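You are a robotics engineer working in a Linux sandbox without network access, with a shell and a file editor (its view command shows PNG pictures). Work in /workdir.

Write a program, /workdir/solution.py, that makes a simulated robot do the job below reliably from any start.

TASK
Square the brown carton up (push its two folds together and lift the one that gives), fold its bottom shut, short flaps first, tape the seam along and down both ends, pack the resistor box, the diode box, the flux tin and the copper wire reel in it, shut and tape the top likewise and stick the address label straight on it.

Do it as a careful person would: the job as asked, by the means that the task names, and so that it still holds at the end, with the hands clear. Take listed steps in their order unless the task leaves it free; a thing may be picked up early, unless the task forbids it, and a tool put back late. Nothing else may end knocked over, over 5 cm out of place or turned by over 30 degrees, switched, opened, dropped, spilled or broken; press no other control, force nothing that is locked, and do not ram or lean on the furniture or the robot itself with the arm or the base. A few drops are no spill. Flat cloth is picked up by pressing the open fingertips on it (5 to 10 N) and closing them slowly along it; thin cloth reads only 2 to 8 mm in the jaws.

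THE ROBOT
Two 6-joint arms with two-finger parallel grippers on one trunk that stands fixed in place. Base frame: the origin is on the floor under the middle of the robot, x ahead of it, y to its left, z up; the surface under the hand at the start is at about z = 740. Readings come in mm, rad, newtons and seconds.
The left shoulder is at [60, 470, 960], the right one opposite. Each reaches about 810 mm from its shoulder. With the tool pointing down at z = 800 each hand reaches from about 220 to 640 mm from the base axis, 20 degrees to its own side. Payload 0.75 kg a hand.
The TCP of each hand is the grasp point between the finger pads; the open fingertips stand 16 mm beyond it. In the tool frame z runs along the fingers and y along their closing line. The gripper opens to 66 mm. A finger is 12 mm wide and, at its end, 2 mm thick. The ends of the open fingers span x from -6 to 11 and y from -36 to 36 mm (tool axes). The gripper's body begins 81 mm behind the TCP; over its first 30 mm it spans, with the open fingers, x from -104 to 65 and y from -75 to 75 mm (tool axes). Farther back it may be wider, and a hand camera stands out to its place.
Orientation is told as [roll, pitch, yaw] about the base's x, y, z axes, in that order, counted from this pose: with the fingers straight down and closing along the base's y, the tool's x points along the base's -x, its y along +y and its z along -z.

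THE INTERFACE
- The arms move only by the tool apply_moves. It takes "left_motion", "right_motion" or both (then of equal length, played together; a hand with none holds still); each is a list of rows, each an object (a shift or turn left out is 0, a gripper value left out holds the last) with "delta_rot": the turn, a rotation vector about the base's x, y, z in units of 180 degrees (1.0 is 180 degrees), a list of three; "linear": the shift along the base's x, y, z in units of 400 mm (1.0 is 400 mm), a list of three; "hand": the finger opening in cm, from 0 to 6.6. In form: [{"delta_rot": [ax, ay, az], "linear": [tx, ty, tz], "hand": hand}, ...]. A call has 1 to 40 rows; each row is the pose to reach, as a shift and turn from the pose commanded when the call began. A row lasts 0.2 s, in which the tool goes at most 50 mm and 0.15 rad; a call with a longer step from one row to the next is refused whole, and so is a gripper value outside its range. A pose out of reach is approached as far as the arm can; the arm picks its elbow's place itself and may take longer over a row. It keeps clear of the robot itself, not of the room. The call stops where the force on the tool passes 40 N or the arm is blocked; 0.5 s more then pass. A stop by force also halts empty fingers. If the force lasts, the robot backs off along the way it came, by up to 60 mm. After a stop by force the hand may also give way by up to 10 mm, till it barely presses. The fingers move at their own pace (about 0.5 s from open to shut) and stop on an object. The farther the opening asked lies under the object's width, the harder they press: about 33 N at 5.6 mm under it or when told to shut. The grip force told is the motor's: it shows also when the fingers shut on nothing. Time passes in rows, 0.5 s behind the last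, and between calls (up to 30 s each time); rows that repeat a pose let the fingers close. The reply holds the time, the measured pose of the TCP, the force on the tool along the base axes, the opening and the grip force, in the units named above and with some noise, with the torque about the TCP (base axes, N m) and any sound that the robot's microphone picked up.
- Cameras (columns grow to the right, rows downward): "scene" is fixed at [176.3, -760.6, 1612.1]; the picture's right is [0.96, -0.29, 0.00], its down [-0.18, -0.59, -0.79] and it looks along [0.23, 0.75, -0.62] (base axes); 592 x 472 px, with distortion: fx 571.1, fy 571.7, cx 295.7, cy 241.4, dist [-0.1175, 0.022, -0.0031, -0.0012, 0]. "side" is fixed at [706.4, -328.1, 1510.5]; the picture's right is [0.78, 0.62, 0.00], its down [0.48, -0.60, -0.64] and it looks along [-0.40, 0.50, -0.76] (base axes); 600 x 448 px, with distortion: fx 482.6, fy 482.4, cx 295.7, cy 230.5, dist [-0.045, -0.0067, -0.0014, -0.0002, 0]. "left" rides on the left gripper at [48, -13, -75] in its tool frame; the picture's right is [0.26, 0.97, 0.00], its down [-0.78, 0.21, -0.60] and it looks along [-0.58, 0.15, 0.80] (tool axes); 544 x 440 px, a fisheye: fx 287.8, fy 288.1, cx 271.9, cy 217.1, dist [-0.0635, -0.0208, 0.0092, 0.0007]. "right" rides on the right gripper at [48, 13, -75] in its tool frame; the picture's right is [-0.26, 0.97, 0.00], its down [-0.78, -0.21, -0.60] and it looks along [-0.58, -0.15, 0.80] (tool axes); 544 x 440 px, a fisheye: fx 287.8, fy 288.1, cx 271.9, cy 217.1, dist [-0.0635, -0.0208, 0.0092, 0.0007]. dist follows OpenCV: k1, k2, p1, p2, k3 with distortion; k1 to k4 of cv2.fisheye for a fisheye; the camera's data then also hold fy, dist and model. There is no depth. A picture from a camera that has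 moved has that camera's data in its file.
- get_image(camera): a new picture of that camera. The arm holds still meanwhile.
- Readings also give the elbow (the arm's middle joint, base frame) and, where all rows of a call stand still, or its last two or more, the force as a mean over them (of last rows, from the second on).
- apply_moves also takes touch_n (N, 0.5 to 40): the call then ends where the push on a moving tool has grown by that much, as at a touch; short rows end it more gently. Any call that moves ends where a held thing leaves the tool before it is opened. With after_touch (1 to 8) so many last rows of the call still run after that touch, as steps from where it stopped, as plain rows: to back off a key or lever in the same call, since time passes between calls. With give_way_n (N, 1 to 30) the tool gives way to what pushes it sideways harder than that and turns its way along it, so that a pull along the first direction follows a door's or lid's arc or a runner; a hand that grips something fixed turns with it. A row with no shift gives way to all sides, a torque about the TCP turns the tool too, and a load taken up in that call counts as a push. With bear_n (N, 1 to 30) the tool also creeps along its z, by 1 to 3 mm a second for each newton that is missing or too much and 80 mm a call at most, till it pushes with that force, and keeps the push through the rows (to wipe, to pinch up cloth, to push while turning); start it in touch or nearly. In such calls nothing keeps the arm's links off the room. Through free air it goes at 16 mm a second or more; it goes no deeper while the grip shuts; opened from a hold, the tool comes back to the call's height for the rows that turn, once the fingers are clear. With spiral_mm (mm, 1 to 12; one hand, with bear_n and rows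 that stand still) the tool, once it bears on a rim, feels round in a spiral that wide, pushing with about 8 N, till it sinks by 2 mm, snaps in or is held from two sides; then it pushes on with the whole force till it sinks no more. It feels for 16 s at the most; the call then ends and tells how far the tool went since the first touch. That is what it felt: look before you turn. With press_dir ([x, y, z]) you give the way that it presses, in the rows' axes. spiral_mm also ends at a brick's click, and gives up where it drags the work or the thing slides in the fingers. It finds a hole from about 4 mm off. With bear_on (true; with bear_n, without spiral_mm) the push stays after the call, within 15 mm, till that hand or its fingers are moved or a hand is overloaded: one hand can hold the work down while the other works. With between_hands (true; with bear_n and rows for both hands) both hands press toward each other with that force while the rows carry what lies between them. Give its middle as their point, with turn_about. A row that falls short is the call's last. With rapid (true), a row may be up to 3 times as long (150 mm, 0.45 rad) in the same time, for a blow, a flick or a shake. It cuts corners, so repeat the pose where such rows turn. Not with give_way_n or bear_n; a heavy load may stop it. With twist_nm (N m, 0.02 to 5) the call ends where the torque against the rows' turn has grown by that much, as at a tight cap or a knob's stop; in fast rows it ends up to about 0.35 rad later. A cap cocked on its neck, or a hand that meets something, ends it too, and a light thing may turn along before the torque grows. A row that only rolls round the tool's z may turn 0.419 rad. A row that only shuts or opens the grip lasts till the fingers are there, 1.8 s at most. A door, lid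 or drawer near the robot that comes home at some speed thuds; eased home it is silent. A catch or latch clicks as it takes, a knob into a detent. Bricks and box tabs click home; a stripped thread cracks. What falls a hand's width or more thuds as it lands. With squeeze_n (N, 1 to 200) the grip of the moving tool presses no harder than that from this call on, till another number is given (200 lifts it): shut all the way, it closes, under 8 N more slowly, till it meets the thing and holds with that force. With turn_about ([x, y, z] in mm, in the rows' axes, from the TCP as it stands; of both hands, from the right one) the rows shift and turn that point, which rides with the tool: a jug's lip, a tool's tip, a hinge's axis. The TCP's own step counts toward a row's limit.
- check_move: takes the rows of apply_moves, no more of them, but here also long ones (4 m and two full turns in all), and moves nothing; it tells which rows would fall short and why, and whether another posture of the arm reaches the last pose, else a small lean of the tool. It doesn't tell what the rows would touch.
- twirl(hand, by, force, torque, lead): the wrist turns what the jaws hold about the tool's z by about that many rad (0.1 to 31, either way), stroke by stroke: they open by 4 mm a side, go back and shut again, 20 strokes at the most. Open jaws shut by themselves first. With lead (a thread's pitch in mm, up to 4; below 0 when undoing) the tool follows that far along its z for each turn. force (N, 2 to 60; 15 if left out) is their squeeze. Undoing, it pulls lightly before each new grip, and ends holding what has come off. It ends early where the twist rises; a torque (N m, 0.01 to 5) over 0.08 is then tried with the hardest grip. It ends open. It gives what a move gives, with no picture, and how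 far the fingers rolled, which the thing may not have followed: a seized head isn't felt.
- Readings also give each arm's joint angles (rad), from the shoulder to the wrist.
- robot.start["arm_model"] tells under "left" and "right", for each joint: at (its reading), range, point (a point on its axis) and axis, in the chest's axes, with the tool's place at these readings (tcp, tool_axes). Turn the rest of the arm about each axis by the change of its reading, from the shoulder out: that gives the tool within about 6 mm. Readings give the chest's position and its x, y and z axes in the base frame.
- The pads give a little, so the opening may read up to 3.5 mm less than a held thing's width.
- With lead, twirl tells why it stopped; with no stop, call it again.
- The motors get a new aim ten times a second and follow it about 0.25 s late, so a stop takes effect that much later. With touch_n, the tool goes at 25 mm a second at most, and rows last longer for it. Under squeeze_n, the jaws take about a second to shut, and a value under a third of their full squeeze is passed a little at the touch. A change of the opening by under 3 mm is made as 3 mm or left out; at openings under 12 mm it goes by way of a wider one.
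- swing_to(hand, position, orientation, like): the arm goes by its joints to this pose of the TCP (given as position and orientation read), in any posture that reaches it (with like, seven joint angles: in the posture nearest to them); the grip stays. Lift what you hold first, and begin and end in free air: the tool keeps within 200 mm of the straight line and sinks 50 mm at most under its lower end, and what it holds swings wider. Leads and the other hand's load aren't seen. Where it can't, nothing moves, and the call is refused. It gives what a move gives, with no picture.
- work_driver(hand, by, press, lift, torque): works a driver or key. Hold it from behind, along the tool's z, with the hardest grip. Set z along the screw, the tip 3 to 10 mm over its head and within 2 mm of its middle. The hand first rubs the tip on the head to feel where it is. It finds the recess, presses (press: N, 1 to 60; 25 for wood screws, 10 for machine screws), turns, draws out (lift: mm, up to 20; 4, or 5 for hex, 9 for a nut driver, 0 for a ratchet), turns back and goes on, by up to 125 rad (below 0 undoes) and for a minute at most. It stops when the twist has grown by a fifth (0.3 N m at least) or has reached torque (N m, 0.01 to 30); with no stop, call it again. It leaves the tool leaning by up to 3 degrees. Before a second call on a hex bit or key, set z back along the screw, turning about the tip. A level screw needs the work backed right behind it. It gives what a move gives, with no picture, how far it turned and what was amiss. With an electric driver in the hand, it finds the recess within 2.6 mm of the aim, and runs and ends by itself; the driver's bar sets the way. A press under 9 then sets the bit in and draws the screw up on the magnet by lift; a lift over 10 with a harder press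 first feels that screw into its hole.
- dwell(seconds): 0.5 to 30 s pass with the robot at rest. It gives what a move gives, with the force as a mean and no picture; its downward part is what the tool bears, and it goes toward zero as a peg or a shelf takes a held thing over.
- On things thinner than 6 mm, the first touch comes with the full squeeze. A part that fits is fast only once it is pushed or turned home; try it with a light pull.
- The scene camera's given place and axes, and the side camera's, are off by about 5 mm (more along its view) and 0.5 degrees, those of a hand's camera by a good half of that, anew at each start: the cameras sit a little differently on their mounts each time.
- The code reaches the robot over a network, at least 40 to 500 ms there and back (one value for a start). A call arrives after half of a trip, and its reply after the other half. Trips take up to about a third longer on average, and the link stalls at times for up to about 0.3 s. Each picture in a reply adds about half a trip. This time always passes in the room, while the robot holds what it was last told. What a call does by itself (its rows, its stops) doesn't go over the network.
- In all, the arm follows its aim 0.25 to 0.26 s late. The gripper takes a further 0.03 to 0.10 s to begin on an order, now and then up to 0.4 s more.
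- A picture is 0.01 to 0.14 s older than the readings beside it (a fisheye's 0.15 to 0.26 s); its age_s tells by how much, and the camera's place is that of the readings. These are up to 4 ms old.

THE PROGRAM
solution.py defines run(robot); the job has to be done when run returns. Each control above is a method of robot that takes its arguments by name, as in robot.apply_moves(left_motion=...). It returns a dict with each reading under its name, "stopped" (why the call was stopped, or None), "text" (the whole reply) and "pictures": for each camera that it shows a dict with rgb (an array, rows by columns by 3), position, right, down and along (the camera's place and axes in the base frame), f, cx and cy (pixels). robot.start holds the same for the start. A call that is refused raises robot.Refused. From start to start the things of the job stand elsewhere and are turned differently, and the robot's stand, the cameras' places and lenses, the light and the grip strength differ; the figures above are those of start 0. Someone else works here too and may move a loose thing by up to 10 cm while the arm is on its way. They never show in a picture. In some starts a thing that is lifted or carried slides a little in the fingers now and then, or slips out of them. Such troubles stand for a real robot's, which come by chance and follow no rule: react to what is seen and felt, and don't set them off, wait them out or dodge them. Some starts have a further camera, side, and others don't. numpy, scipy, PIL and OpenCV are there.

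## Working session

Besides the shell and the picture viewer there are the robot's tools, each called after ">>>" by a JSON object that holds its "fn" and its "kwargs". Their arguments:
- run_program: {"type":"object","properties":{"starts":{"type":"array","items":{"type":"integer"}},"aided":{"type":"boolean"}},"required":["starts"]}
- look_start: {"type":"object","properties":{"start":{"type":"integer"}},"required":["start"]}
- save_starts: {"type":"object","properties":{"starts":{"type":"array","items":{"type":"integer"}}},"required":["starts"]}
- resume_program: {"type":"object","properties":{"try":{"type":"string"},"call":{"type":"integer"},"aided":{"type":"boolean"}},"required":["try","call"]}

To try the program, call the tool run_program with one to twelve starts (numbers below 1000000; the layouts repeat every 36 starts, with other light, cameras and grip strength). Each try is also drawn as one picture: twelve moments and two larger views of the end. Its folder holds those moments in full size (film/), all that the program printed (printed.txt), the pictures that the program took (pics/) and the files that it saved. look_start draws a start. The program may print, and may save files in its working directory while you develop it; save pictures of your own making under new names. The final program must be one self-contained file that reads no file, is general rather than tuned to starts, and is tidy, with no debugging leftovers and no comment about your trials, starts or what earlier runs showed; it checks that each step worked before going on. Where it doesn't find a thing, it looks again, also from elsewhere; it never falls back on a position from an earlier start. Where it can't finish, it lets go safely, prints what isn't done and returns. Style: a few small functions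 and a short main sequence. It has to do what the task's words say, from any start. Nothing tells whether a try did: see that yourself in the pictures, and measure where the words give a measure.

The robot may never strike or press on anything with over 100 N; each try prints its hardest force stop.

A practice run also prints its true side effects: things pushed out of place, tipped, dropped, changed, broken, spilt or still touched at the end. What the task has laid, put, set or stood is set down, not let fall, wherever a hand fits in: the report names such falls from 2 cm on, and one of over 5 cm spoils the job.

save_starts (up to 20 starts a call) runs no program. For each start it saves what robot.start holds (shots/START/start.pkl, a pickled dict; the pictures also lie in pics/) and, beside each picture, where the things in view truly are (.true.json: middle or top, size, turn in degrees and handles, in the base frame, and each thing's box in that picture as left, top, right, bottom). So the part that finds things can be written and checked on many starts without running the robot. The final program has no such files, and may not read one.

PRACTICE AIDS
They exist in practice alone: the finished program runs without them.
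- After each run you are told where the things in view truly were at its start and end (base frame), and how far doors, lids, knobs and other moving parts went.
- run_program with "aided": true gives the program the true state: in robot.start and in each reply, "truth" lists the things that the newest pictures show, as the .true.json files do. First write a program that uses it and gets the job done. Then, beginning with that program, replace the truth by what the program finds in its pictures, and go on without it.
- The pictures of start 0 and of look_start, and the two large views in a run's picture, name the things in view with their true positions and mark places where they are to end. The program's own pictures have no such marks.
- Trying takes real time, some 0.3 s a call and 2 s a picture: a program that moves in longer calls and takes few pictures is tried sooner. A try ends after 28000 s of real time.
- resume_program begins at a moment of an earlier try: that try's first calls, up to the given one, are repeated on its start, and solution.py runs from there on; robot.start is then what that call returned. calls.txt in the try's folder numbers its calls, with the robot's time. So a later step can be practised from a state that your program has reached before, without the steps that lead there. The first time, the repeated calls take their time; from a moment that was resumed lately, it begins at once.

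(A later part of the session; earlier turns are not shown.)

>>> {"fn": "run_program", "kwargs": {"starts": [4168,4126,4172,4173,4174,4175,4177,4178,4179,4180,4181,4182]}}

```text
start 4168: the program ran to its end; ended at 1890 s after 920 calls; force stops 0; side effects: none; picture: runs/154_start4168/film.png
truly, at the start (base frame, mm): resistor box middle [319.0, -6.0, 755.0], turned -98.0 degrees; brown carton inside top [459.0, 326.0, 818.0], turned -114.0 degrees; diode box middle [448.0, 4.0, 754.0], turned -107.0 degrees; flux tin middle [433.0, -108.0, 753.0], turned 84.0 degrees; copper wire reel middle [314.0, -115.0, 756.0], turned -93.0 degrees; address label middle [549.0, -24.0, 815.0], turned -100.0 degrees; brown carton back bottom flap middle [358.0, 207.0, 751.0], turned to 0.0 degrees (shut 90.0, open 0.0); brown carton front bottom flap middle [418.0, 344.0, 742.0], turned to 0.0 degrees (shut 90.0, open 0.0); brown carton left bottom flap middle [436.0, 375.0, 748.0], turned to 0.0 degrees (shut 90.0, open 0.0); brown carton right bottom flap middle [348.0, 173.0, 744.0], turned to -0.0 degrees (shut 90.0, open 0.0); brown carton back wall middle [440.0, 171.0, 751.0], turned to 178.0 degrees (shut 90.0, open 0.0); blue banana plug middle [391.0, -189.0, 746.0], turned 90.0 degrees; black banana plug middle [329.0, -192.0, 746.0], turned 90.0 degrees; brown carton left wall middle [514.0, 341.0, 748.0], turned to 2.0 degrees (shut 90.0, open 0.0); label feeder middle [575.0, -28.0, 777.0], turned -100.0 degrees; brown carton right wall middle [426.0, 139.0, 744.0], turned to 2.0 degrees (shut 90.0, open 0.0)
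truly, at the end (base frame, mm): brown carton middle [419.0, 128.0, 792.0], turned -145.0 degrees; resistor box middle [365.0, 145.0, 762.0], turned 125.0 degrees; brown carton inside top [374.0, 191.0, 748.0], turned -145.0 degrees; diode box middle [416.0, 174.0, 760.0], turned -54.0 degrees; flux tin middle [311.0, 196.0, 760.0], turned -102.0 degrees; copper wire reel middle [363.0, 232.0, 762.0], turned 123.0 degrees; address label middle [390.0, 162.0, 845.0], turned -54.0 degrees; green banana plug middle [298.0, -225.0, 746.0], turned 90.0 degrees; red banana plug middle [360.0, -227.0, 746.0], turned 90.0 degrees; black banana plug middle [329.0, -192.0, 746.0], turned 90.0 degrees; blue banana plug middle [391.0, -189.0, 746.0], turned 90.0 degrees; yellow banana plug middle [422.0, -223.0, 746.0], turned 90.0 degrees; brown carton back top flap middle [347.0, 218.0, 843.0], turned to 90.2 degrees (shut 90.0, open 0.0); brown carton left top flap middle [433.0, 230.0, 835.0], turned to 96.1 degrees (shut 90.0, open 0.0); brown carton back wall middle [325.0, 249.0, 792.0], turned to 92.6 degrees (shut 90.0, open 0.0); red tape gun middle [447.0, 537.0, 769.0], turned 1.0 degrees
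truly, parts that move: brown carton back bottom flap turns from 90 (shut) to 0 (open) degrees: 0 at the start, -7.6 to 90.4 on the way, 90 at the end; brown carton front bottom flap turns from 90 (shut) to 0 (open) degrees: 0 at the start, -1.5 to 90.5 on the way, 90 at the end; brown carton left bottom flap turns from 90 (shut) to 0 (open) degrees: 0 at the start, 0 to 163.5 on the way, 89.7 at the end; brown carton right bottom flap turns from 90 (shut) to 0 (open) degrees: -0 at the start, -0 to 161.4 on the way, 89.7 at the end; brown carton back wall turns from 90 (shut) to 0 (open) degrees: 178 at the start, 45 to 178 on the way, 92.6 at the end; brown carton left wall turns from 90 (shut) to 0 (open) degrees: 2 at the start, 2 to 135 on the way, 87.4 at the end; brown carton right wall turns from 90 (shut) to 0 (open) degrees: 2 at the start, 2 to 135 on the way, 87.4 at the end; brown carton back top flap turns from 90 (shut) to 0 (open) degrees: 0 at the start, -97.1 to 90.5 on the way, 90.2 at the end

start 4126: the program ran to its end; ended at 1752 s after 835 calls; force stops 0; side effects: none; picture: runs/154_start4126/film.png
truly, at the start (base frame, mm): resistor box middle [287.0, 18.0, 755.0], turned -78.0 degrees; brown carton inside top [395.0, 345.0, 818.0], turned -90.0 degrees; diode box middle [409.0, 29.0, 754.0], turned -115.0 degrees; flux tin middle [416.0, -98.0, 753.0], turned -76.0 degrees; copper wire reel middle [320.0, -96.0, 756.0], turned -90.0 degrees; address label middle [545.0, -25.0, 815.0], turned -90.0 degrees; brown carton left wall middle [440.0, 380.0, 748.0], turned to 2.0 degrees (shut 90.0, open 0.0); red tape gun middle [443.0, 550.0, 769.0], turned 0.0 degrees; brown carton left bottom flap middle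 [355.0, 380.0, 748.0], turned to 0.0 degrees (shut 90.0, open 0.0); brown carton left top flap middle [525.0, 380.0, 748.0], turned to 0.0 degrees (shut 90.0, open 0.0); brown carton front bottom flap middle [351.0, 345.0, 742.0], turned to 0.0 degrees (shut 90.0, open 0.0); wiring chart middle [688.0, -390.0, 894.0], turned -90.0 degrees; brown carton front top flap middle [529.0, 345.0, 742.0], turned to 0.0 degrees (shut 90.0, open 0.0); brown carton back wall middle [440.0, 195.0, 751.0], turned to 178.0 degrees (shut 90.0, open 0.0); brown carton back bottom flap middle [351.0, 195.0, 751.0], turned to 0.0 degrees (shut 90.0, open 0.0); red banana plug middle [360.0, -226.0, 746.0], turned 90.0 degrees
truly, at the end (base frame, mm): brown carton middle [421.0, 121.0, 792.0], turned -147.0 degrees; resistor box middle [371.0, 142.0, 761.0], turned 125.0 degrees; brown carton inside top [379.0, 185.0, 748.0], turned -147.0 degrees; diode box middle [427.0, 169.0, 761.0], turned -54.0 degrees; flux tin middle [323.0, 199.0, 760.0], turned 114.0 degrees; copper wire reel middle [366.0, 229.0, 762.0], turned 126.0 degrees; address label middle [394.0, 156.0, 845.0], turned -57.0 degrees; green banana plug middle [298.0, -224.0, 746.0], turned 90.0 degrees; red banana plug middle [360.0, -226.0, 746.0], turned 90.0 degrees; black banana plug middle [329.0, -191.0, 746.0], turned 90.0 degrees; brown carton back top flap middle [352.0, 214.0, 843.0], turned to 90.1 degrees (shut 90.0, open 0.0); blue banana plug middle [391.0, -188.0, 746.0], turned 90.0 degrees; yellow banana plug middle [422.0, -222.0, 746.0], turned 90.0 degrees; brown carton left top flap middle [439.0, 223.0, 834.0], turned to 97.1 degrees (shut 90.0, open 0.0); brown carton back wall middle [331.0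, 246.0, 792.0], turned to 92.5 degrees (shut 90.0, open 0.0); red tape gun middle [444.0, 543.0, 769.0], turned 0.0 degrees
truly, parts that move: brown carton left wall turns from 90 (shut) to 0 (open) degrees: 2 at the start, 2 to 135 on the way, 87.5 at the end; brown carton left bottom flap turns from 90 (shut) to 0 (open) degrees: 0 at the start, 0 to 163.7 on the way, 89.7 at the end; brown carton left top flap turns from 90 (shut) to 0 (open) degrees: 0 at the start, -6.3 to 162.3 on the way, 97.1 at the end; brown carton front bottom flap turns from 90 (shut) to 0 (open) degrees: 0 at the start, -3.4 to 90.5 on the way, 90 at the end; brown carton front top flap turns from 90 (shut) to 0 (open) degrees: 0 at the start, -92.7 to 90.5 on the way, 90.5 at the end; brown carton back wall turns from 90 (shut) to 0 (open) degrees: 178 at the start, 45 to 178 on the way, 92.5 at the end; brown carton back bottom flap turns from 90 (shut) to 0 (open) degrees: 0 at the start, -7.2 to 90.6 on the way, 90 at the end; brown carton right bottom flap turns from 90 (shut) to 0 (open) degrees: -0 at the start, -0 to 165.3 on the way, 89.7 at the end

start 4172: the program ran to its end; ended at 1633 s after 830 calls; force stops 0; side effects: none; picture: runs/154_start4172/film.png
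truly, at the start (base frame, mm): resistor box middle [368.0, 70.0, 755.0], turned 3.0 degrees; brown carton inside top [375.0, 388.0, 818.0], turned -84.0 degrees; diode box middle [467.0, 76.0, 754.0], turned -118.0 degrees; flux tin middle [430.0, -46.0, 753.0], turned 23.0 degrees; copper wire reel middle [313.0, -57.0, 756.0], turned -19.0 degrees; address label middle [575.0, 7.0, 815.0], turned -104.0 degrees; brown carton left bottom flap middle [332.0, 419.0, 748.0], turned to 0.0 degrees (shut 90.0, open 0.0); brown carton left wall middle [416.0, 427.0, 748.0], turned to 2.0 degrees (shut 90.0, open 0.0); brown carton front bottom flap middle [331.0, 384.0, 742.0], turned to 0.0 degrees (shut 90.0, open 0.0); brown carton left top flap middle [501.0, 436.0, 748.0], turned to 0.0 degrees (shut 90.0, open 0.0); red tape gun middle [470.0, 600.0, 769.0], turned -3.0 degrees; brown carton front top flap middle [508.0, 401.0, 742.0], turned to 0.0 degrees (shut 90.0, open 0.0); brown carton back bottom flap middle [346.0, 235.0, 751.0], turned to 0.0 degrees (shut 90.0, open 0.0); brown carton back wall middle [434.0, 243.0, 751.0], turned to 178.0 degrees (shut 90.0, open 0.0); wiring chart middle [687.0, -340.0, 894.0], turned -90.0 degrees; brown carton right bottom flap middle [353.0, 200.0, 744.0], turned to -0.0 degrees (shut 90.0, open 0.0)
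truly, at the end (base frame, mm): brown carton middle [427.0, 131.0, 792.0], turned -145.0 degrees; resistor box middle [373.0, 147.0, 762.0], turned -55.0 degrees; brown carton inside top [383.0, 194.0, 748.0], turned -145.0 degrees; diode box middle [425.0, 176.0, 760.0], turned 127.0 degrees; flux tin middle [324.0, 203.0, 760.0], turned -135.0 degrees; copper wire reel middle [371.0, 238.0, 762.0], turned 92.0 degrees; address label middle [399.0, 167.0, 845.0], turned -55.0 degrees; green banana plug middle [298.0, -175.0, 746.0], turned 90.0 degrees; red banana plug middle [360.0, -177.0, 746.0], turned 90.0 degrees; brown carton back top flap middle [355.0, 222.0, 843.0], turned to 90.2 degrees (shut 90.0, open 0.0); black banana plug middle [329.0, -142.0, 746.0], turned 90.0 degrees; yellow banana plug middle [422.0, -173.0, 746.0], turned 90.0 degrees; blue banana plug middle [391.0, -139.0, 746.0], turned 90.0 degrees; brown carton left top flap middle [442.0, 233.0, 834.0], turned to 97.6 degrees (shut 90.0, open 0.0); brown carton back wall middle [334.0, 253.0, 792.0], turned to 92.5 degrees (shut 90.0, open 0.0); brown carton front top flap middle [405.0, 162.0, 843.0], turned to 90.5 degrees (shut 90.0, open 0.0)
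truly, parts that move: brown carton left bottom flap turns from 90 (shut) to 0 (open) degrees: 0 at the start, 0 to 163.1 on the way, 89.7 at the end; brown carton left wall turns from 90 (shut) to 0 (open) degrees: 2 at the start, 2 to 135 on the way, 87.5 at the end; brown carton front bottom flap turns from 90 (shut) to 0 (open) degrees: 0 at the start, -1.5 to 90.5 on the way, 90 at the end; brown carton left top flap turns from 90 (shut) to 0 (open) degrees: 0 at the start, -5.4 to 163.2 on the way, 97.6 at the end; brown carton front top flap turns from 90 (shut) to 0 (open) degrees: 0 at the start, -97.5 to 90.5 on the way, 90.5 at the end; brown carton back bottom flap turns from 90 (shut) to 0 (open) degrees: 0 at the start, -8.4 to 90.6 on the way, 90 at the end; brown carton back wall turns from 90 (shut) to 0 (open) degrees: 178 at the start, 45 to 178 on the way, 92.5 at the end; brown carton right bottom flap turns from 90 (shut) to 0 (open) degrees: -0 at the start, -0 to 166.2 on the way, 89.7 at the end

start 4173: the program ran to its end; ended at 2050 s after 1019 calls; force stops 0; side effects: none; picture: runs/154_start4173/film.png
truly, at the start (base frame, mm): resistor box middle [318.0, -4.0, 755.0], turned -29.0 degrees; brown carton inside top [310.0, 333.0, 818.0], turned -83.0 degrees; diode box middle [455.0, 51.0, 754.0], turned -118.0 degrees; flux tin middle [536.0, -93.0, 753.0], turned -12.0 degrees; copper wire reel middle [317.0, -107.0, 756.0], turned -8.0 degrees; address label middle [565.0, 20.0, 815.0], turned -91.0 degrees; brown carton left wall middle [350.0, 373.0, 748.0], turned to 2.0 degrees (shut 90.0, open 0.0); brown carton left top flap middle [434.0, 383.0, 748.0], turned to 0.0 degrees (shut 90.0,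 open 0.0); red tape gun middle [452.0, 548.0, 769.0], turned 4.0 degrees; brown carton left bottom flap middle [266.0, 363.0, 748.0], turned to 0.0 degrees (shut 90.0, open 0.0); brown carton front top flap middle [443.0, 349.0, 742.0], turned to 0.0 degrees (shut 90.0, open 0.0); brown carton front bottom flap middle [266.0, 328.0, 742.0], turned to 0.0 degrees (shut 90.0, open 0.0); brown carton back wall middle [372.0, 189.0, 751.0], turned to 178.0 degrees (shut 90.0, open 0.0); wiring chart middle [687.0, -390.0, 894.0], turned -90.0 degrees; brown carton back top flap middle [460.0, 200.0, 751.0], turned to 0.0 degrees (shut 90.0, open 0.0); brown carton back bottom flap middle [284.0, 179.0, 751.0], turned to 0.0 degrees (shut 90.0, open 0.0)
truly, at the end (base frame, mm): brown carton middle [423.0, 124.0, 792.0], turned -146.0 degrees; resistor box middle [369.0, 145.0, 762.0], turned -53.0 degrees; brown carton inside top [380.0, 188.0, 748.0], turned -146.0 degrees; diode box middle [422.0, 173.0, 760.0], turned -53.0 degrees; flux tin middle [325.0, 199.0, 760.0], turned 126.0 degrees; copper wire reel middle [369.0, 229.0, 762.0], turned -151.0 degrees; address label middle [396.0, 157.0, 845.0], turned -55.0 degrees; green banana plug middle [298.0, -225.0, 746.0], turned 90.0 degrees; red banana plug middle [360.0, -227.0, 746.0], turned 90.0 degrees; black banana plug middle [329.0, -192.0, 746.0], turned 90.0 degrees; brown carton back top flap middle [353.0, 216.0, 843.0], turned to 90.3 degrees (shut 90.0, open 0.0); blue banana plug middle [391.0, -189.0, 746.0], turned 90.0 degrees; yellow banana plug middle [422.0, -223.0, 746.0], turned 90.0 degrees; brown carton left top flap middle [439.0, 226.0, 834.0], turned to 97.6 degrees (shut 90.0, open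 0.0); brown carton back wall middle [332.0, 248.0, 792.0], turned to 92.6 degrees (shut 90.0, open 0.0); red tape gun middle [456.0, 551.0, 769.0], turned 4.0 degrees
truly, parts that move: brown carton left wall turns from 90 (shut) to 0 (open) degrees: 2 at the start, 2 to 135 on the way, 87.4 at the end; brown carton left top flap turns from 90 (shut) to 0 (open) degrees: 0 at the start, -7.2 to 171.1 on the way, 97.6 at the end; brown carton left bottom flap turns from 90 (shut) to 0 (open) degrees: 0 at the start, 0 to 167.5 on the way, 89.7 at the end; brown carton front top flap turns from 90 (shut) to 0 (open) degrees: 0 at the start, -99.2 to 90.5 on the way, 90.5 at the end; brown carton front bottom flap turns from 90 (shut) to 0 (open) degrees: 0 at the start, -2 to 90.6 on the way, 90 at the end; brown carton back wall turns from 90 (shut) to 0 (open) degrees: 178 at the start, 45 to 178 on the way, 92.6 at the end; brown carton back top flap turns from 90 (shut) to 0 (open) degrees: 0 at the start, -98.8 to 90.6 on the way, 90.3 at the end; brown carton back bottom flap turns from 90 (shut) to 0 (open) degrees: 0 at the start, -7.6 to 90.7 on the way, 90 at the end
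move the flux tin out of the way: stopped in row 5 (right hand): the held thing left the tool; the commanded pose is now the measured one
move the flux tin out of the way: stopped in row 1 (right hand): the held thing left the tool; the commanded pose is now the measured one
tape the seam: the tape does not cover the seam and both ends

start 4174: the program ran to its end; ended at 1781 s after 850 calls; force stops 0; side effects: none; picture: runs/154_start4174/film.png
truly, at the start (base frame, mm): resistor box middle [321.0, 0.0, 755.0], turned -60.0 degrees; brown carton inside top [372.0, 366.0, 818.0], turned -93.0 degrees; diode box middle [425.0, 29.0, 754.0], turned -118.0 degrees; flux tin middle [459.0, -107.0, 753.0], turned 176.0 degrees; copper wire reel middle [382.0, -101.0, 756.0], turned 167.0 degrees; address label middle [565.0, -12.0, 815.0], turned -90.0 degrees; brown carton right bottom flap middle [321.0, 184.0, 744.0], turned to -0.0 degrees (shut 90.0, open 0.0); brown carton left wall middle [419.0, 398.0, 748.0], turned to 2.0 degrees (shut 90.0, open 0.0); brown carton back bottom flap middle [319.0, 219.0, 751.0], turned to 0.0 degrees (shut 90.0, open 0.0); brown carton right wall middle [405.0, 179.0, 744.0], turned to 2.0 degrees (shut 90.0, open 0.0); brown carton left bottom flap middle [334.0, 404.0, 748.0], turned to 0.0 degrees (shut 90.0, open 0.0); brown carton front bottom flap middle [328.0, 369.0, 742.0], turned to 0.0 degrees (shut 90.0, open 0.0); brown carton left top flap middle [503.0, 393.0, 748.0], turned to 0.0 degrees (shut 90.0, open 0.0); brown carton back wall middle [408.0, 214.0, 751.0], turned to 178.0 degrees (shut 90.0, open 0.0); brown carton front top flap middle [505.0, 358.0, 742.0], turned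 to 0.0 degrees (shut 90.0, open 0.0); black banana plug middle [329.0, -191.0, 746.0], turned 90.0 degrees
truly, at the end (base frame, mm): brown carton middle [426.0, 121.0, 792.0], turned -146.0 degrees; resistor box middle [375.0, 141.0, 761.0], turned -52.0 degrees; brown carton inside top [383.0, 184.0, 748.0], turned -146.0 degrees; diode box middle [428.0, 166.0, 760.0], turned -54.0 degrees; flux tin middle [320.0, 193.0, 760.0], turned -6.0 degrees; copper wire reel middle [370.0, 229.0, 762.0], turned -6.0 degrees; address label middle [400.0, 154.0, 845.0], turned -57.0 degrees; green banana plug middle [298.0, -224.0, 746.0], turned 90.0 degrees; red banana plug middle [360.0, -226.0, 746.0], turned 90.0 degrees; black banana plug middle [329.0, -191.0, 746.0], turned 90.0 degrees; blue banana plug middle [391.0, -188.0, 746.0], turned 90.0 degrees; yellow banana plug middle [422.0, -222.0, 746.0], turned 90.0 degrees; brown carton back top flap middle [357.0, 213.0, 843.0], turned to 90.3 degrees (shut 90.0, open 0.0); brown carton left top flap middle [443.0, 223.0, 834.0], turned to 98.4 degrees (shut 90.0, open 0.0); brown carton back wall middle [335.0, 244.0, 792.0], turned to 92.5 degrees (shut 90.0, open 0.0); red tape gun middle [439.0, 556.0, 769.0], turned -1.0 degrees
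truly, parts that move: brown carton right bottom flap turns from 90 (shut) to 0 (open) degrees: -0 at the start, -0 to 165.8 on the way, 89.7 at the end; brown carton left wall turns from 90 (shut) to 0 (open) degrees: 2 at the start, 2 to 135 on the way, 87.5 at the end; brown carton back bottom flap turns from 90 (shut) to 0 (open) degrees: 0 at the start, -7.1 to 90.6 on the way, 90 at the end; brown carton right wall turns from 90 (shut) to 0 (open) degrees: 2 at the start, 2 to 135 on the way, 87.5 at the end; brown carton left bottom flap turns from 90 (shut) to 0 (open) degrees: 0 at the start, 0 to 166.1 on the way, 89.7 at the end; brown carton front bottom flap turns from 90 (shut) to 0 (open) degrees: 0 at the start, -1.5 to 90.6 on the way, 90 at the end; brown carton left top flap turns from 90 (shut) to 0 (open) degrees: 0 at the start, -9.1 to 163.5 on the way, 98.4 at the end; brown carton back wall turns from 90 (shut) to 0 (open) degrees: 178 at the start, 45 to 178 on the way, 92.5 at the end
pack the goods: it is not in the fingers

start 4175: the program ran to its end; ended at 1727 s after 810 calls; force stops 0; side effects: none; picture: runs/154_start4175/film.png
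truly, at the start (base frame, mm): resistor box middle [300.0, 16.0, 755.0], turned -114.0 degrees; brown carton inside top [381.0, 325.0, 818.0], turned -84.0 degrees; diode box middle [432.0, -15.0, 754.0], turned -75.0 degrees; flux tin middle [415.0, -111.0, 753.0], turned -58.0 degrees; copper wire reel middle [317.0, -85.0, 756.0], turned -82.0 degrees; address label middle [550.0, 10.0, 815.0], turned -85.0 degrees; brown carton left wall middle [422.0, 365.0, 748.0], turned to 2.0 degrees (shut 90.0, open 0.0); brown carton left top flap middle [507.0, 373.0, 748.0], turned to 0.0 degrees (shut 90.0, open 0.0); brown carton left bottom flap middle [338.0, 356.0, 748.0], turned to 0.0 degrees (shut 90.0, open 0.0); brown carton front top flap middle [514.0, 339.0, 742.0], turned to 0.0 degrees (shut 90.0, open 0.0); brown carton front bottom flap middle [337.0, 321.0, 742.0], turned to 0.0 degrees (shut 90.0, open 0.0); brown carton back bottom flap middle [353.0, 172.0, 751.0], turned to 0.0 degrees (shut 90.0, open 0.0); red tape gun middle [492.0, 546.0, 769.0], turned 4.0 degrees; black banana plug middle [329.0, -191.0, 746.0], turned 90.0 degrees; brown carton back wall middle [441.0, 181.0, 751.0], turned to 178.0 degrees (shut 90.0, open 0.0); blue banana plug middle [391.0, -188.0, 746.0], turned 90.0 degrees
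truly, at the end (base frame, mm): brown carton middle [417.0, 125.0, 792.0], turned -146.0 degrees; resistor box middle [368.0, 148.0, 761.0], turned -53.0 degrees; brown carton inside top [375.0, 189.0, 748.0], turned -146.0 degrees; diode box middle [419.0, 173.0, 760.0], turned -54.0 degrees; flux tin middle [321.0, 205.0, 759.0], turned 136.0 degrees; copper wire reel middle [364.0, 236.0, 762.0], turned 114.0 degrees; address label middle [388.0, 159.0, 845.0], turned -55.0 degrees; green banana plug middle [298.0, -224.0, 746.0], turned 90.0 degrees; red banana plug middle [360.0, -226.0, 746.0], turned 90.0 degrees; black banana plug middle [329.0, -191.0, 746.0], turned 90.0 degrees; brown carton back top flap middle [348.0, 217.0, 843.0], turned to 90.1 degrees (shut 90.0, open 0.0); blue banana plug middle [391.0, -188.0, 746.0], turned 90.0 degrees; yellow banana plug middle [422.0, -222.0, 746.0], turned 90.0 degrees; brown carton left top flap middle [435.0, 227.0, 835.0], turned to 95.5 degrees (shut 90.0, open 0.0); brown carton back wall middle [327.0, 249.0, 792.0], turned to 92.6 degrees (shut 90.0, open 0.0); brown carton front top flap middle [396.0, 157.0, 843.0], turned to 90.5 degrees (shut 90.0, open 0.0)
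truly, parts that move: brown carton left wall turns from 90 (shut) to 0 (open) degrees: 2 at the start, 2 to 135 on the way, 87.4 at the end; brown carton left top flap turns from 90 (shut) to 0 (open) degrees: 0 at the start, -6.5 to 163.7 on the way, 95.5 at the end; brown carton left bottom flap turns from 90 (shut) to 0 (open) degrees: 0 at the start, 0 to 163.6 on the way, 89.7 at the end; brown carton front top flap turns from 90 (shut) to 0 (open) degrees: 0 at the start, -93.9 to 90.5 on the way, 90.5 at the end; brown carton front bottom flap turns from 90 (shut) to 0 (open) degrees: 0 at the start, -1.5 to 90.5 on the way, 90 at the end; brown carton back bottom flap turns from 90 (shut) to 0 (open) degrees: 0 at the start, -6.2 to 90.5 on the way, 90 at the end; brown carton back wall turns from 90 (shut) to 0 (open) degrees: 178 at the start, 45 to 178 on the way, 92.6 at the end; brown carton right bottom flap turns from 90 (shut) to 0 (open) degrees: -0 at the start, -0 to 165.1 on the way, 89.7 at the end
pack the goods: a finger comes down on something

start 4177: the program ran to its end; ended at 1863 s after 793 calls; force stops 0; side effects: none; picture: runs/154_start4177/film.png
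truly, at the start (base frame, mm): resistor box middle [595.0, 183.0, 755.0], turned -86.0 degrees; brown carton inside top [376.0, 333.0, 818.0], turned -88.0 degrees; diode box middle [393.0, -93.0, 754.0], turned -174.0 degrees; flux tin middle [307.0, 24.0, 753.0], turned -7.0 degrees; copper wire reel middle [471.0, 22.0, 756.0], turned -63.0 degrees; address label middle [575.0, -29.0, 815.0], turned -92.0 degrees; brown carton left bottom flap middle [335.0, 367.0, 748.0], turned to 0.0 degrees (shut 90.0, open 0.0); brown carton front bottom flap middle [332.0, 332.0, 742.0], turned to 0.0 degrees (shut 90.0, open 0.0); brown carton left wall middle [420.0, 370.0, 748.0], turned to 2.0 degrees (shut 90.0, open 0.0); brown carton back bottom flap middle [336.0, 182.0, 751.0], turned to 0.0 degrees (shut 90.0, open 0.0); brown carton left top flap middle [505.0, 372.0, 748.0], turned to 0.0 degrees (shut 90.0, open 0.0); brown carton front top flap middle [510.0, 337.0, 742.0], turned to 0.0 degrees (shut 90.0, open 0.0); brown carton back wall middle [425.0, 185.0, 751.0], turned to 178.0 degrees (shut 90.0, open 0.0); brown carton right wall middle [426.0, 149.0, 744.0], turned to 2.0 degrees (shut 90.0, open 0.0); black banana plug middle [329.0, -191.0, 746.0], turned 90.0 degrees; red tape gun middle [498.0, 543.0, 769.0], turned -2.0 degrees
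truly, at the end (base frame, mm): brown carton middle [424.0, 116.0, 792.0], turned -147.0 degrees; resistor box middle [373.0, 135.0, 761.0], turned -56.0 degrees; diode box middle [419.0, 162.0, 760.0], turned -55.0 degrees; copper wire reel middle [369.0, 225.0, 762.0], turned 47.0 degrees; address label middle [398.0, 149.0, 845.0], turned -56.0 degrees; green banana plug middle [298.0, -224.0, 746.0], turned 90.0 degrees; red banana plug middle [360.0, -226.0, 746.0], turned 90.0 degrees; black banana plug middle [329.0, -191.0, 746.0], turned 90.0 degrees; blue banana plug middle [391.0, -188.0, 746.0], turned 90.0 degrees; yellow banana plug middle [422.0, -222.0, 746.0], turned 90.0 degrees; brown carton back top flap middle [355.0, 209.0, 843.0], turned to 90.4 degrees (shut 90.0, open 0.0); brown carton left top flap middle [442.0, 218.0, 834.0], turned to 97.4 degrees (shut 90.0, open 0.0); brown carton back wall middle [334.0, 241.0, 792.0], turned to 92.3 degrees (shut 90.0, open 0.0); brown carton front top flap middle [403.0, 148.0, 843.0], turned to 90.5 degrees (shut 90.0, open 0.0); brown carton left wall middle [472.0, 240.0, 792.0], turned to 87.7 degrees (shut 90.0, open 0.0); brown carton right top flap middle [316.0, 138.0, 832.0], turned to 101.5 degrees (shut 90.0, open 0.0)
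truly, parts that move: brown carton left bottom flap turns from 90 (shut) to 0 (open) degrees: 0 at the start, 0 to 164.2 on the way, 89.7 at the end; brown carton front bottom flap turns from 90 (shut) to 0 (open) degrees: 0 at the start, -1.3 to 90.5 on the way, 90 at the end; brown carton left wall turns from 90 (shut) to 0 (open) degrees: 2 at the start, 2 to 135 on the way, 87.7 at the end; brown carton back bottom flap turns from 90 (shut) to 0 (open) degrees: 0 at the start, -6.9 to 90.6 on the way, 90 at the end; brown carton left top flap turns from 90 (shut) to 0 (open) degrees: 0 at the start, -8 to 162.3 on the way, 97.4 at the end; brown carton front top flap turns from 90 (shut) to 0 (open) degrees: 0 at the start, -97 to 90.5 on the way, 90.5 at the end; brown carton back wall turns from 90 (shut) to 0 (open) degrees: 178 at the start, 45 to 178 on the way, 92.3 at the end; brown carton right wall turns from 90 (shut) to 0 (open) degrees: 2 at the start, 2 to 135 on the way, 87.7 at the end

start 4178: the program ran to its end; ended at 1749 s after 851 calls; force stops 0; side effects: none; picture: runs/154_start4178/film.png
truly, at the start (base frame, mm): resistor box middle [321.0, 31.0, 755.0], turned 27.0 degrees; brown carton inside top [405.0, 357.0, 818.0], turned -88.0 degrees; diode box middle [442.0, 46.0, 754.0], turned -68.0 degrees; flux tin middle [444.0, -86.0, 753.0], turned -33.0 degrees; copper wire reel middle [354.0, -105.0, 756.0], turned 40.0 degrees; address label middle [545.0, -37.0, 815.0], turned -79.0 degrees; brown carton left bottom flap middle [363.0, 391.0, 748.0], turned to 0.0 degrees (shut 90.0, open 0.0); brown carton left wall middle [448.0, 393.0, 748.0], turned to 2.0 degrees (shut 90.0, open 0.0); brown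 carton front bottom flap middle [360.0, 355.0, 742.0], turned to 0.0 degrees (shut 90.0, open 0.0); red tape gun middle [456.0, 549.0, 769.0], turned -1.0 degrees; brown carton back bottom flap middle [364.0, 206.0, 751.0], turned to 0.0 degrees (shut 90.0, open 0.0); brown carton right wall middle [454.0, 173.0, 744.0], turned to 2.0 degrees (shut 90.0, open 0.0); brown carton left top flap middle [533.0, 395.0, 748.0], turned to 0.0 degrees (shut 90.0, open 0.0); black banana plug middle [329.0, -192.0, 746.0], turned 90.0 degrees; brown carton back wall middle [453.0, 208.0, 751.0], turned to 178.0 degrees (shut 90.0, open 0.0); blue banana plug middle [391.0, -189.0, 746.0], turned 90.0 degrees
truly, at the end (base frame, mm): brown carton middle [418.0, 124.0, 792.0], turned -146.0 degrees; resistor box middle [365.0, 145.0, 761.0], turned 125.0 degrees; diode box middle [415.0, 169.0, 760.0], turned -53.0 degrees; flux tin middle [312.0, 198.0, 760.0], turned 120.0 degrees; address label middle [389.0, 159.0, 845.0], turned -55.0 degrees; green banana plug middle [298.0, -225.0, 746.0], turned 90.0 degrees; red banana plug middle [360.0, -227.0, 746.0], turned 90.0 degrees; black banana plug middle [329.0, -192.0, 746.0], turned 90.0 degrees; blue banana plug middle [391.0, -189.0, 746.0], turned 90.0 degrees; yellow banana plug middle [422.0, -223.0, 746.0], turned 90.0 degrees; brown carton back top flap middle [348.0, 216.0, 843.0], turned to 90.2 degrees (shut 90.0, open 0.0); brown carton left top flap middle [434.0, 226.0, 836.0], turned to 94.9 degrees (shut 90.0, open 0.0); brown carton back wall middle [327.0, 248.0, 792.0], turned to 92.5 degrees (shut 90.0, open 0.0); red tape gun middle [456.0, 547.0, 769.0], turned -1.0 degrees; brown carton front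 top flap middle [397.0, 156.0, 843.0], turned to 90.5 degrees (shut 90.0, open 0.0); brown carton left wall middle [465.0, 249.0, 792.0], turned to 87.5 degrees (shut 90.0, open 0.0)
truly, parts that move: brown carton left bottom flap turns from 90 (shut) to 0 (open) degrees: 0 at the start, 0 to 163.8 on the way, 89.7 at the end; brown carton left wall turns from 90 (shut) to 0 (open) degrees: 2 at the start, 2 to 135 on the way, 87.5 at the end; brown carton front bottom flap turns from 90 (shut) to 0 (open) degrees: 0 at the start, -2.8 to 90.5 on the way, 90 at the end; brown carton back bottom flap turns from 90 (shut) to 0 (open) degrees: 0 at the start, -6.9 to 90.6 on the way, 90 at the end; brown carton right wall turns from 90 (shut) to 0 (open) degrees: 2 at the start, 2 to 135 on the way, 87.5 at the end; brown carton left top flap turns from 90 (shut) to 0 (open) degrees: 0 at the start, -9 to 159.1 on the way, 94.9 at the end; brown carton back wall turns from 90 (shut) to 0 (open) degrees: 178 at the start, 45 to 178 on the way, 92.5 at the end; brown carton right bottom flap turns from 90 (shut) to 0 (open) degrees: -0 at the start, -0 to 166 on the way, 89.7 at the end

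start 4179: the program ran to its end; ended at 1725 s after 856 calls; force stops 0; side effects: none; picture: runs/154_start4179/film.png
truly, at the start (base frame, mm): resistor box middle [330.0, 0.0, 755.0], turned -151.0 degrees; brown carton inside top [414.0, 334.0, 818.0], turned -96.0 degrees; diode box middle [479.0, 16.0, 754.0], turned -110.0 degrees; flux tin middle [473.0, -76.0, 753.0], turned 138.0 degrees; copper wire reel middle [341.0, -102.0, 756.0], turned 139.0 degrees; address label middle [584.0, -27.0, 815.0], turned -84.0 degrees; brown carton left bottom flap middle [377.0, 373.0, 748.0], turned to 0.0 degrees (shut 90.0, open 0.0); brown carton front bottom flap middle [370.0, 339.0, 742.0], turned to 0.0 degrees (shut 90.0, open 0.0); brown carton left wall middle [462.0, 364.0, 748.0], turned to 2.0 degrees (shut 90.0, open 0.0); red tape gun middle [457.0, 560.0, 769.0], turned 0.0 degrees; brown carton left top flap middle [546.0, 355.0, 748.0], turned to 0.0 degrees (shut 90.0, open 0.0); brown carton back bottom flap middle [354.0, 190.0, 751.0], turned to 0.0 degrees (shut 90.0, open 0.0); brown carton front top flap middle [546.0, 320.0, 742.0], turned to 0.0 degrees (shut 90.0, open 0.0); wiring chart middle [687.0, -390.0, 894.0], turned -90.0 degrees; brown carton back wall middle [442.0, 180.0, 751.0], turned to 178.0 degrees (shut 90.0, open 0.0); brown carton right wall middle [438.0, 145.0, 744.0], turned to 2.0 degrees (shut 90.0, open 0.0)
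truly, at the end (base frame, mm): brown carton middle [427.0, 120.0, 792.0], turned -148.0 degrees; resistor box middle [381.0, 148.0, 761.0], turned 122.0 degrees; brown carton inside top [387.0, 185.0, 748.0], turned -148.0 degrees; diode box middle [429.0, 164.0, 760.0], turned -58.0 degrees; flux tin middle [335.0, 200.0, 760.0], turned -81.0 degrees; copper wire reel middle [383.0, 224.0, 762.0], turned -67.0 degrees; address label middle [401.0, 152.0, 845.0], turned -58.0 degrees; green banana plug middle [298.0, -225.0, 746.0], turned 90.0 degrees; red banana plug middle [360.0, -227.0, 746.0], turned 90.0 degrees; black banana plug middle [329.0, -192.0, 746.0], turned 90.0 degrees; blue banana plug middle [391.0, -189.0, 746.0], turned 90.0 degrees; brown carton back top flap middle [361.0, 214.0, 843.0], turned to 90.4 degrees (shut 90.0, open 0.0); yellow banana plug middle [422.0, -223.0, 746.0], turned 90.0 degrees; brown carton back wall middle [341.0, 247.0, 792.0], turned to 92.5 degrees (shut 90.0, open 0.0); brown carton left top flap middle [449.0, 221.0, 831.0], turned to 101.7 degrees (shut 90.0, open 0.0); brown carton front top flap middle [407.0, 152.0, 843.0], turned to 90.6 degrees (shut 90.0, open 0.0)
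truly, parts that move: brown carton left bottom flap turns from 90 (shut) to 0 (open) degrees: 0 at the start, 0 to 171.1 on the way, 89.7 at the end; brown carton front bottom flap turns from 90 (shut) to 0 (open) degrees: 0 at the start, -1.5 to 90.6 on the way, 90 at the end; brown carton left wall turns from 90 (shut) to 0 (open) degrees: 2 at the start, 2 to 135 on the way, 87.5 at the end; brown carton left top flap turns from 90 (shut) to 0 (open) degrees: 0 at the start, -9.3 to 172 on the way, 101.7 at the end; brown carton back bottom flap turns from 90 (shut) to 0 (open) degrees: 0 at the start, -8.6 to 90.7 on the way, 90 at the end; brown carton front top flap turns from 90 (shut) to 0 (open) degrees: 0 at the start, -102 to 90.6 on the way, 90.6 at the end; brown carton back wall turns from 90 (shut) to 0 (open) degrees: 178 at the start, 45 to 178 on the way, 92.5 at the end; brown carton right wall turns from 90 (shut) to 0 (open) degrees: 2 at the start, 2 to 135 on the way, 87.5 at the end

start 4180: the program ran to its end; ended at 1544 s after 801 calls; force stops 0; side effects: none; picture: runs/154_start4180/film.png
truly, at the start (base frame, mm): resistor box middle [323.0, 25.0, 755.0], turned 44.0 degrees; brown carton inside top [478.0, 351.0, 818.0], turned -113.0 degrees; diode box middle [432.0, 20.0, 754.0], turned -8.0 degrees; flux tin middle [405.0, -76.0, 753.0], turned 132.0 degrees; copper wire reel middle [312.0, -112.0, 756.0], turned -17.0 degrees; address label middle [579.0, -29.0, 815.0], turned -86.0 degrees; brown carton left bottom flap middle [454.0, 399.0, 748.0], turned to 0.0 degrees (shut 90.0, open 0.0); brown carton front bottom flap middle [437.0, 369.0, 742.0], turned to 0.0 degrees (shut 90.0, open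 0.0); brown carton right bottom flap middle [368.0, 197.0, 744.0], turned to -0.0 degrees (shut 90.0, open 0.0); brown carton left wall middle [532.0, 366.0, 748.0], turned to 2.0 degrees (shut 90.0, open 0.0); red tape gun middle [448.0, 547.0, 769.0], turned 5.0 degrees; brown carton back bottom flap middle [378.0, 231.0, 751.0], turned to 0.0 degrees (shut 90.0, open 0.0); black banana plug middle [329.0, -191.0, 746.0], turned 90.0 degrees; brown carton right wall middle [446.0, 163.0, 744.0], turned to 2.0 degrees (shut 90.0, open 0.0); blue banana plug middle [391.0, -188.0, 746.0], turned 90.0 degrees; green banana plug middle [298.0, -224.0, 746.0], turned 90.0 degrees
truly, at the end (base frame, mm): brown carton middle [416.0, 126.0, 792.0], turned -146.0 degrees; resistor box middle [363.0, 143.0, 762.0], turned -55.0 degrees; brown carton inside top [374.0, 189.0, 748.0], turned -146.0 degrees; diode box middle [416.0, 172.0, 760.0], turned -54.0 degrees; flux tin middle [309.0, 202.0, 760.0], turned -41.0 degrees; copper wire reel middle [362.0, 235.0, 762.0], turned -162.0 degrees; address label middle [386.0, 158.0, 845.0], turned -54.0 degrees; green banana plug middle [298.0, -224.0, 746.0], turned 90.0 degrees; red banana plug middle [360.0, -226.0, 746.0], turned 90.0 degrees; black banana plug middle [329.0, -191.0, 746.0], turned 90.0 degrees; brown carton back top flap middle [347.0, 218.0, 843.0], turned to 90.2 degrees (shut 90.0, open 0.0); blue banana plug middle [391.0, -188.0, 746.0], turned 90.0 degrees; yellow banana plug middle [422.0, -222.0, 746.0], turned 90.0 degrees; brown carton left top flap middle [433.0, 227.0, 837.0], turned to 93.2 degrees (shut 90.0, open 0.0); brown carton back wall middle [325.0, 250.0, 792.0], turned to 92.6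 degrees (shut 90.0, open 0.0); red tape gun middle [449.0, 543.0, 769.0], turned 7.0 degrees
truly, parts that move: brown carton left bottom flap turns from 90 (shut) to 0 (open) degrees: 0 at the start, 0 to 169.3 on the way, 89.7 at the end; brown carton front bottom flap turns from 90 (shut) to 0 (open) degrees: 0 at the start, -1.8 to 90.6 on the way, 90 at the end; brown carton right bottom flap turns from 90 (shut) to 0 (open) degrees: -0 at the start, -0 to 161.3 on the way, 89.8 at the end; brown carton left wall turns from 90 (shut) to 0 (open) degrees: 2 at the start, 2 to 135 on the way, 87.4 at the end; brown carton back bottom flap turns from 90 (shut) to 0 (open) degrees: 0 at the start, -5.9 to 90.4 on the way, 90 at the end; brown carton right wall turns from 90 (shut) to 0 (open) degrees: 2 at the start, 2 to 135 on the way, 87.4 at the end; brown carton back wall turns from 90 (shut) to 0 (open) degrees: 178 at the start, 45 to 178 on the way, 92.6 at the end; brown carton right top flap turns from 90 (shut) to 0 (open) degrees: -0 at the start, -0 to 162.7 on the way, 97.1 at the end
move the resistor box out of the way: it is not in the fingers

start 4181: the program ran to its end; ended at 1629 s after 813 calls; force stops 0; side effects: none; picture: runs/154_start4181/film.png
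truly, at the start (base frame, mm): resistor box middle [307.0, 37.0, 755.0], turned -112.0 degrees; brown carton inside top [440.0, 340.0, 818.0], turned -86.0 degrees; diode box middle [459.0, 19.0, 754.0], turned -171.0 degrees; flux tin middle [458.0, -87.0, 753.0], turned 157.0 degrees; copper wire reel middle [367.0, -69.0, 756.0], turned -128.0 degrees; address label middle [551.0, -7.0, 815.0], turned -94.0 degrees; brown carton left bottom flap middle [398.0, 372.0, 748.0], turned to 0.0 degrees (shut 90.0, open 0.0); brown carton front bottom flap middle [396.0, 337.0, 742.0], turned to 0.0 degrees (shut 90.0, open 0.0); red tape gun middle [439.0, 554.0, 769.0], turned 1.0 degrees; brown carton left wall middle [482.0, 378.0, 748.0], turned to 2.0 degrees (shut 90.0, open 0.0); brown carton left top flap middle [567.0, 384.0, 748.0], turned to 0.0 degrees (shut 90.0, open 0.0); brown carton front top flap middle [573.0, 349.0, 742.0], turned to 0.0 degrees (shut 90.0, open 0.0); black banana plug middle [329.0, -192.0, 746.0], turned 90.0 degrees; brown carton right bottom flap middle [412.0, 153.0, 744.0], turned to -0.0 degrees (shut 90.0, open 0.0); brown carton back bottom flap middle [406.0, 188.0, 751.0], turned to 0.0 degrees (shut 90.0, open 0.0); blue banana plug middle [391.0, -189.0, 746.0], turned 90.0 degrees
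truly, at the end (base frame, mm): brown carton middle [419.0, 127.0, 792.0], turned -146.0 degrees; resistor box middle [367.0, 146.0, 761.0], turned -55.0 degrees; diode box middle [419.0, 172.0, 760.0], turned 127.0 degrees; flux tin middle [319.0, 203.0, 760.0], turned -39.0 degrees; copper wire reel middle [362.0, 233.0, 762.0], turned 92.0 degrees; address label middle [393.0, 161.0, 845.0], turned -56.0 degrees; green banana plug middle [298.0, -225.0, 746.0], turned 90.0 degrees; red banana plug middle [360.0, -227.0, 746.0], turned 90.0 degrees; black banana plug middle [329.0, -192.0, 746.0], turned 90.0 degrees; blue banana plug middle [391.0, -189.0, 746.0], turned 90.0 degrees; yellow banana plug middle [422.0, -223.0, 746.0], turned 90.0 degrees; brown carton back top flap middle [349.0, 219.0, 843.0], turned to 90.3 degrees (shut 90.0, open 0.0); brown carton left top flap middle [435.0, 230.0, 835.0], turned to 96.7 degrees (shut 90.0, open 0.0); brown carton back wall middle [327.0, 251.0, 792.0], turned to 92.6 degrees (shut 90.0, open 0.0); red tape gun middle [444.0, 548.0, 769.0], turned 3.0 degrees; brown carton left wall middle [465.0, 252.0, 792.0], turned to 87.4 degrees (shut 90.0, open 0.0)
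truly, parts that move: brown carton left bottom flap turns from 90 (shut) to 0 (open) degrees: 0 at the start, 0 to 163.6 on the way, 89.7 at the end; brown carton front bottom flap turns from 90 (shut) to 0 (open) degrees: 0 at the start, -1.5 to 90.5 on the way, 90 at the end; brown carton left wall turns from 90 (shut) to 0 (open) degrees: 2 at the start, 2 to 135 on the way, 87.4 at the end; brown carton left top flap turns from 90 (shut) to 0 (open) degrees: 0 at the start, -4.8 to 161.9 on the way, 96.7 at the end; brown carton front top flap turns from 90 (shut) to 0 (open) degrees: 0 at the start, -93 to 90.5 on the way, 90.5 at the end; brown carton right bottom flap turns from 90 (shut) to 0 (open) degrees: -0 at the start, -0 to 163.8 on the way, 89.7 at the end; brown carton back bottom flap turns from 90 (shut) to 0 (open) degrees: 0 at the start, -6.9 to 90.6 on the way, 90 at the end; brown carton right wall turns from 90 (shut) to 0 (open) degrees: 2 at the start, 2 to 135 on the way, 87.4 at the end
put the tape gun back: stopped in row 4 (left hand): the held thing left the tool; the commanded pose is now the measured one

start 4182: the program ran to its end; ended at 1878 s after 853 calls; force stops 0; side effects: none; picture: runs/154_start4182/film.png
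truly, at the start (base frame, mm): resistor box middle [318.0, 26.0, 755.0], turned 92.0 degrees; brown carton inside top [477.0, 347.0, 818.0], turned -119.0 degrees; diode box middle [444.0, 30.0, 754.0], turned -112.0 degrees; flux tin middle [475.0, -75.0, 753.0], turned 89.0 degrees; copper wire reel middle [330.0, -96.0, 756.0], turned -98.0 degrees; address label middle [556.0, 4.0, 815.0], turned -93.0 degrees; brown carton back bottom flap middle [366.0, 237.0, 751.0], turned to 0.0 degrees (shut 90.0, open 0.0); brown carton front bottom flap middle [439.0, 368.0, 742.0], turned to 0.0 degrees (shut 90.0, open 0.0); brown carton left bottom flap middle [459.0, 397.0, 748.0], turned to 0.0 degrees (shut 90.0, open 0.0); brown carton right bottom flap middle [352.0, 205.0, 744.0], turned to -0.0 degrees (shut 90.0, open 0.0); brown carton back wall middle [444.0, 194.0, 751.0], turned to 178.0 degrees (shut 90.0, open 0.0); brown carton left wall middle [533.0, 356.0, 748.0], turned to 2.0 degrees (shut 90.0, open 0.0); red tape gun middle [429.0, 548.0, 769.0], turned 4.0 degrees; brown carton right wall middle [426.0, 163.0, 744.0], turned to 2.0 degrees (shut 90.0, open 0.0); black banana plug middle [329.0, -192.0, 746.0], turned 90.0 degrees; blue banana plug middle [391.0, -189.0, 746.0], turned 90.0 degrees
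truly, at the end (base frame, mm): brown carton middle [427.0, 129.0, 792.0], turned -145.0 degrees; resistor box middle [373.0, 149.0, 762.0], turned 129.0 degrees; brown carton inside top [384.0, 192.0, 748.0], turned -145.0 degrees; diode box middle [426.0, 171.0, 760.0], turned -53.0 degrees; flux tin middle [322.0, 201.0, 760.0], turned -129.0 degrees; copper wire reel middle [369.0, 235.0, 762.0], turned 58.0 degrees; address label middle [400.0, 167.0, 845.0], turned -55.0 degrees; green banana plug middle [298.0, -225.0, 746.0], turned 90.0 degrees; red banana plug middle [360.0, -227.0, 746.0], turned 90.0 degrees; black banana plug middle [329.0, -192.0, 746.0], turned 90.0 degrees; blue banana plug middle [391.0, -189.0, 746.0], turned 90.0 degrees; brown carton back top flap middle [356.0, 220.0, 843.0], turned to 90.1 degrees (shut 90.0, open 0.0); yellow banana plug middle [422.0, -223.0, 746.0], turned 90.0 degrees; brown carton left top flap middle [442.0, 231.0, 836.0], turned to 94.9 degrees (shut 90.0, open 0.0); brown carton back wall middle [335.0, 251.0, 792.0], turned to 92.5 degrees (shut 90.0, open 0.0); red tape gun middle [430.0, 539.0, 769.0], turned 5.0 degrees
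truly, parts that move: brown carton back bottom flap turns from 90 (shut) to 0 (open) degrees: 0 at the start, -7.3 to 90.5 on the way, 90 at the end; brown carton front bottom flap turns from 90 (shut) to 0 (open) degrees: 0 at the start, -2.9 to 90.5 on the way, 90 at the end; brown carton left bottom flap turns from 90 (shut) to 0 (open) degrees: 0 at the start, 0 to 160.7 on the way, 89.7 at the end; brown carton right bottom flap turns from 90 (shut) to 0 (open) degrees: -0 at the start, -0 to 163.3 on the way, 89.7 at the end; brown carton back wall turns from 90 (shut) to 0 (open) degrees: 178 at the start, 45 to 178 on the way, 92.5 at the end; brown carton left wall turns from 90 (shut) to 0 (open) degrees: 2 at the start, 2 to 135 on the way, 87.5 at the end; brown carton right wall turns from 90 (shut) to 0 (open) degrees: 2 at the start, 2 to 135 on the way, 87.5 at the end; brown carton back top flap turns from 90 (shut) to 0 (open) degrees: 0 at the start, -93.9 to 90.4 on the way, 90.1 at the end
```

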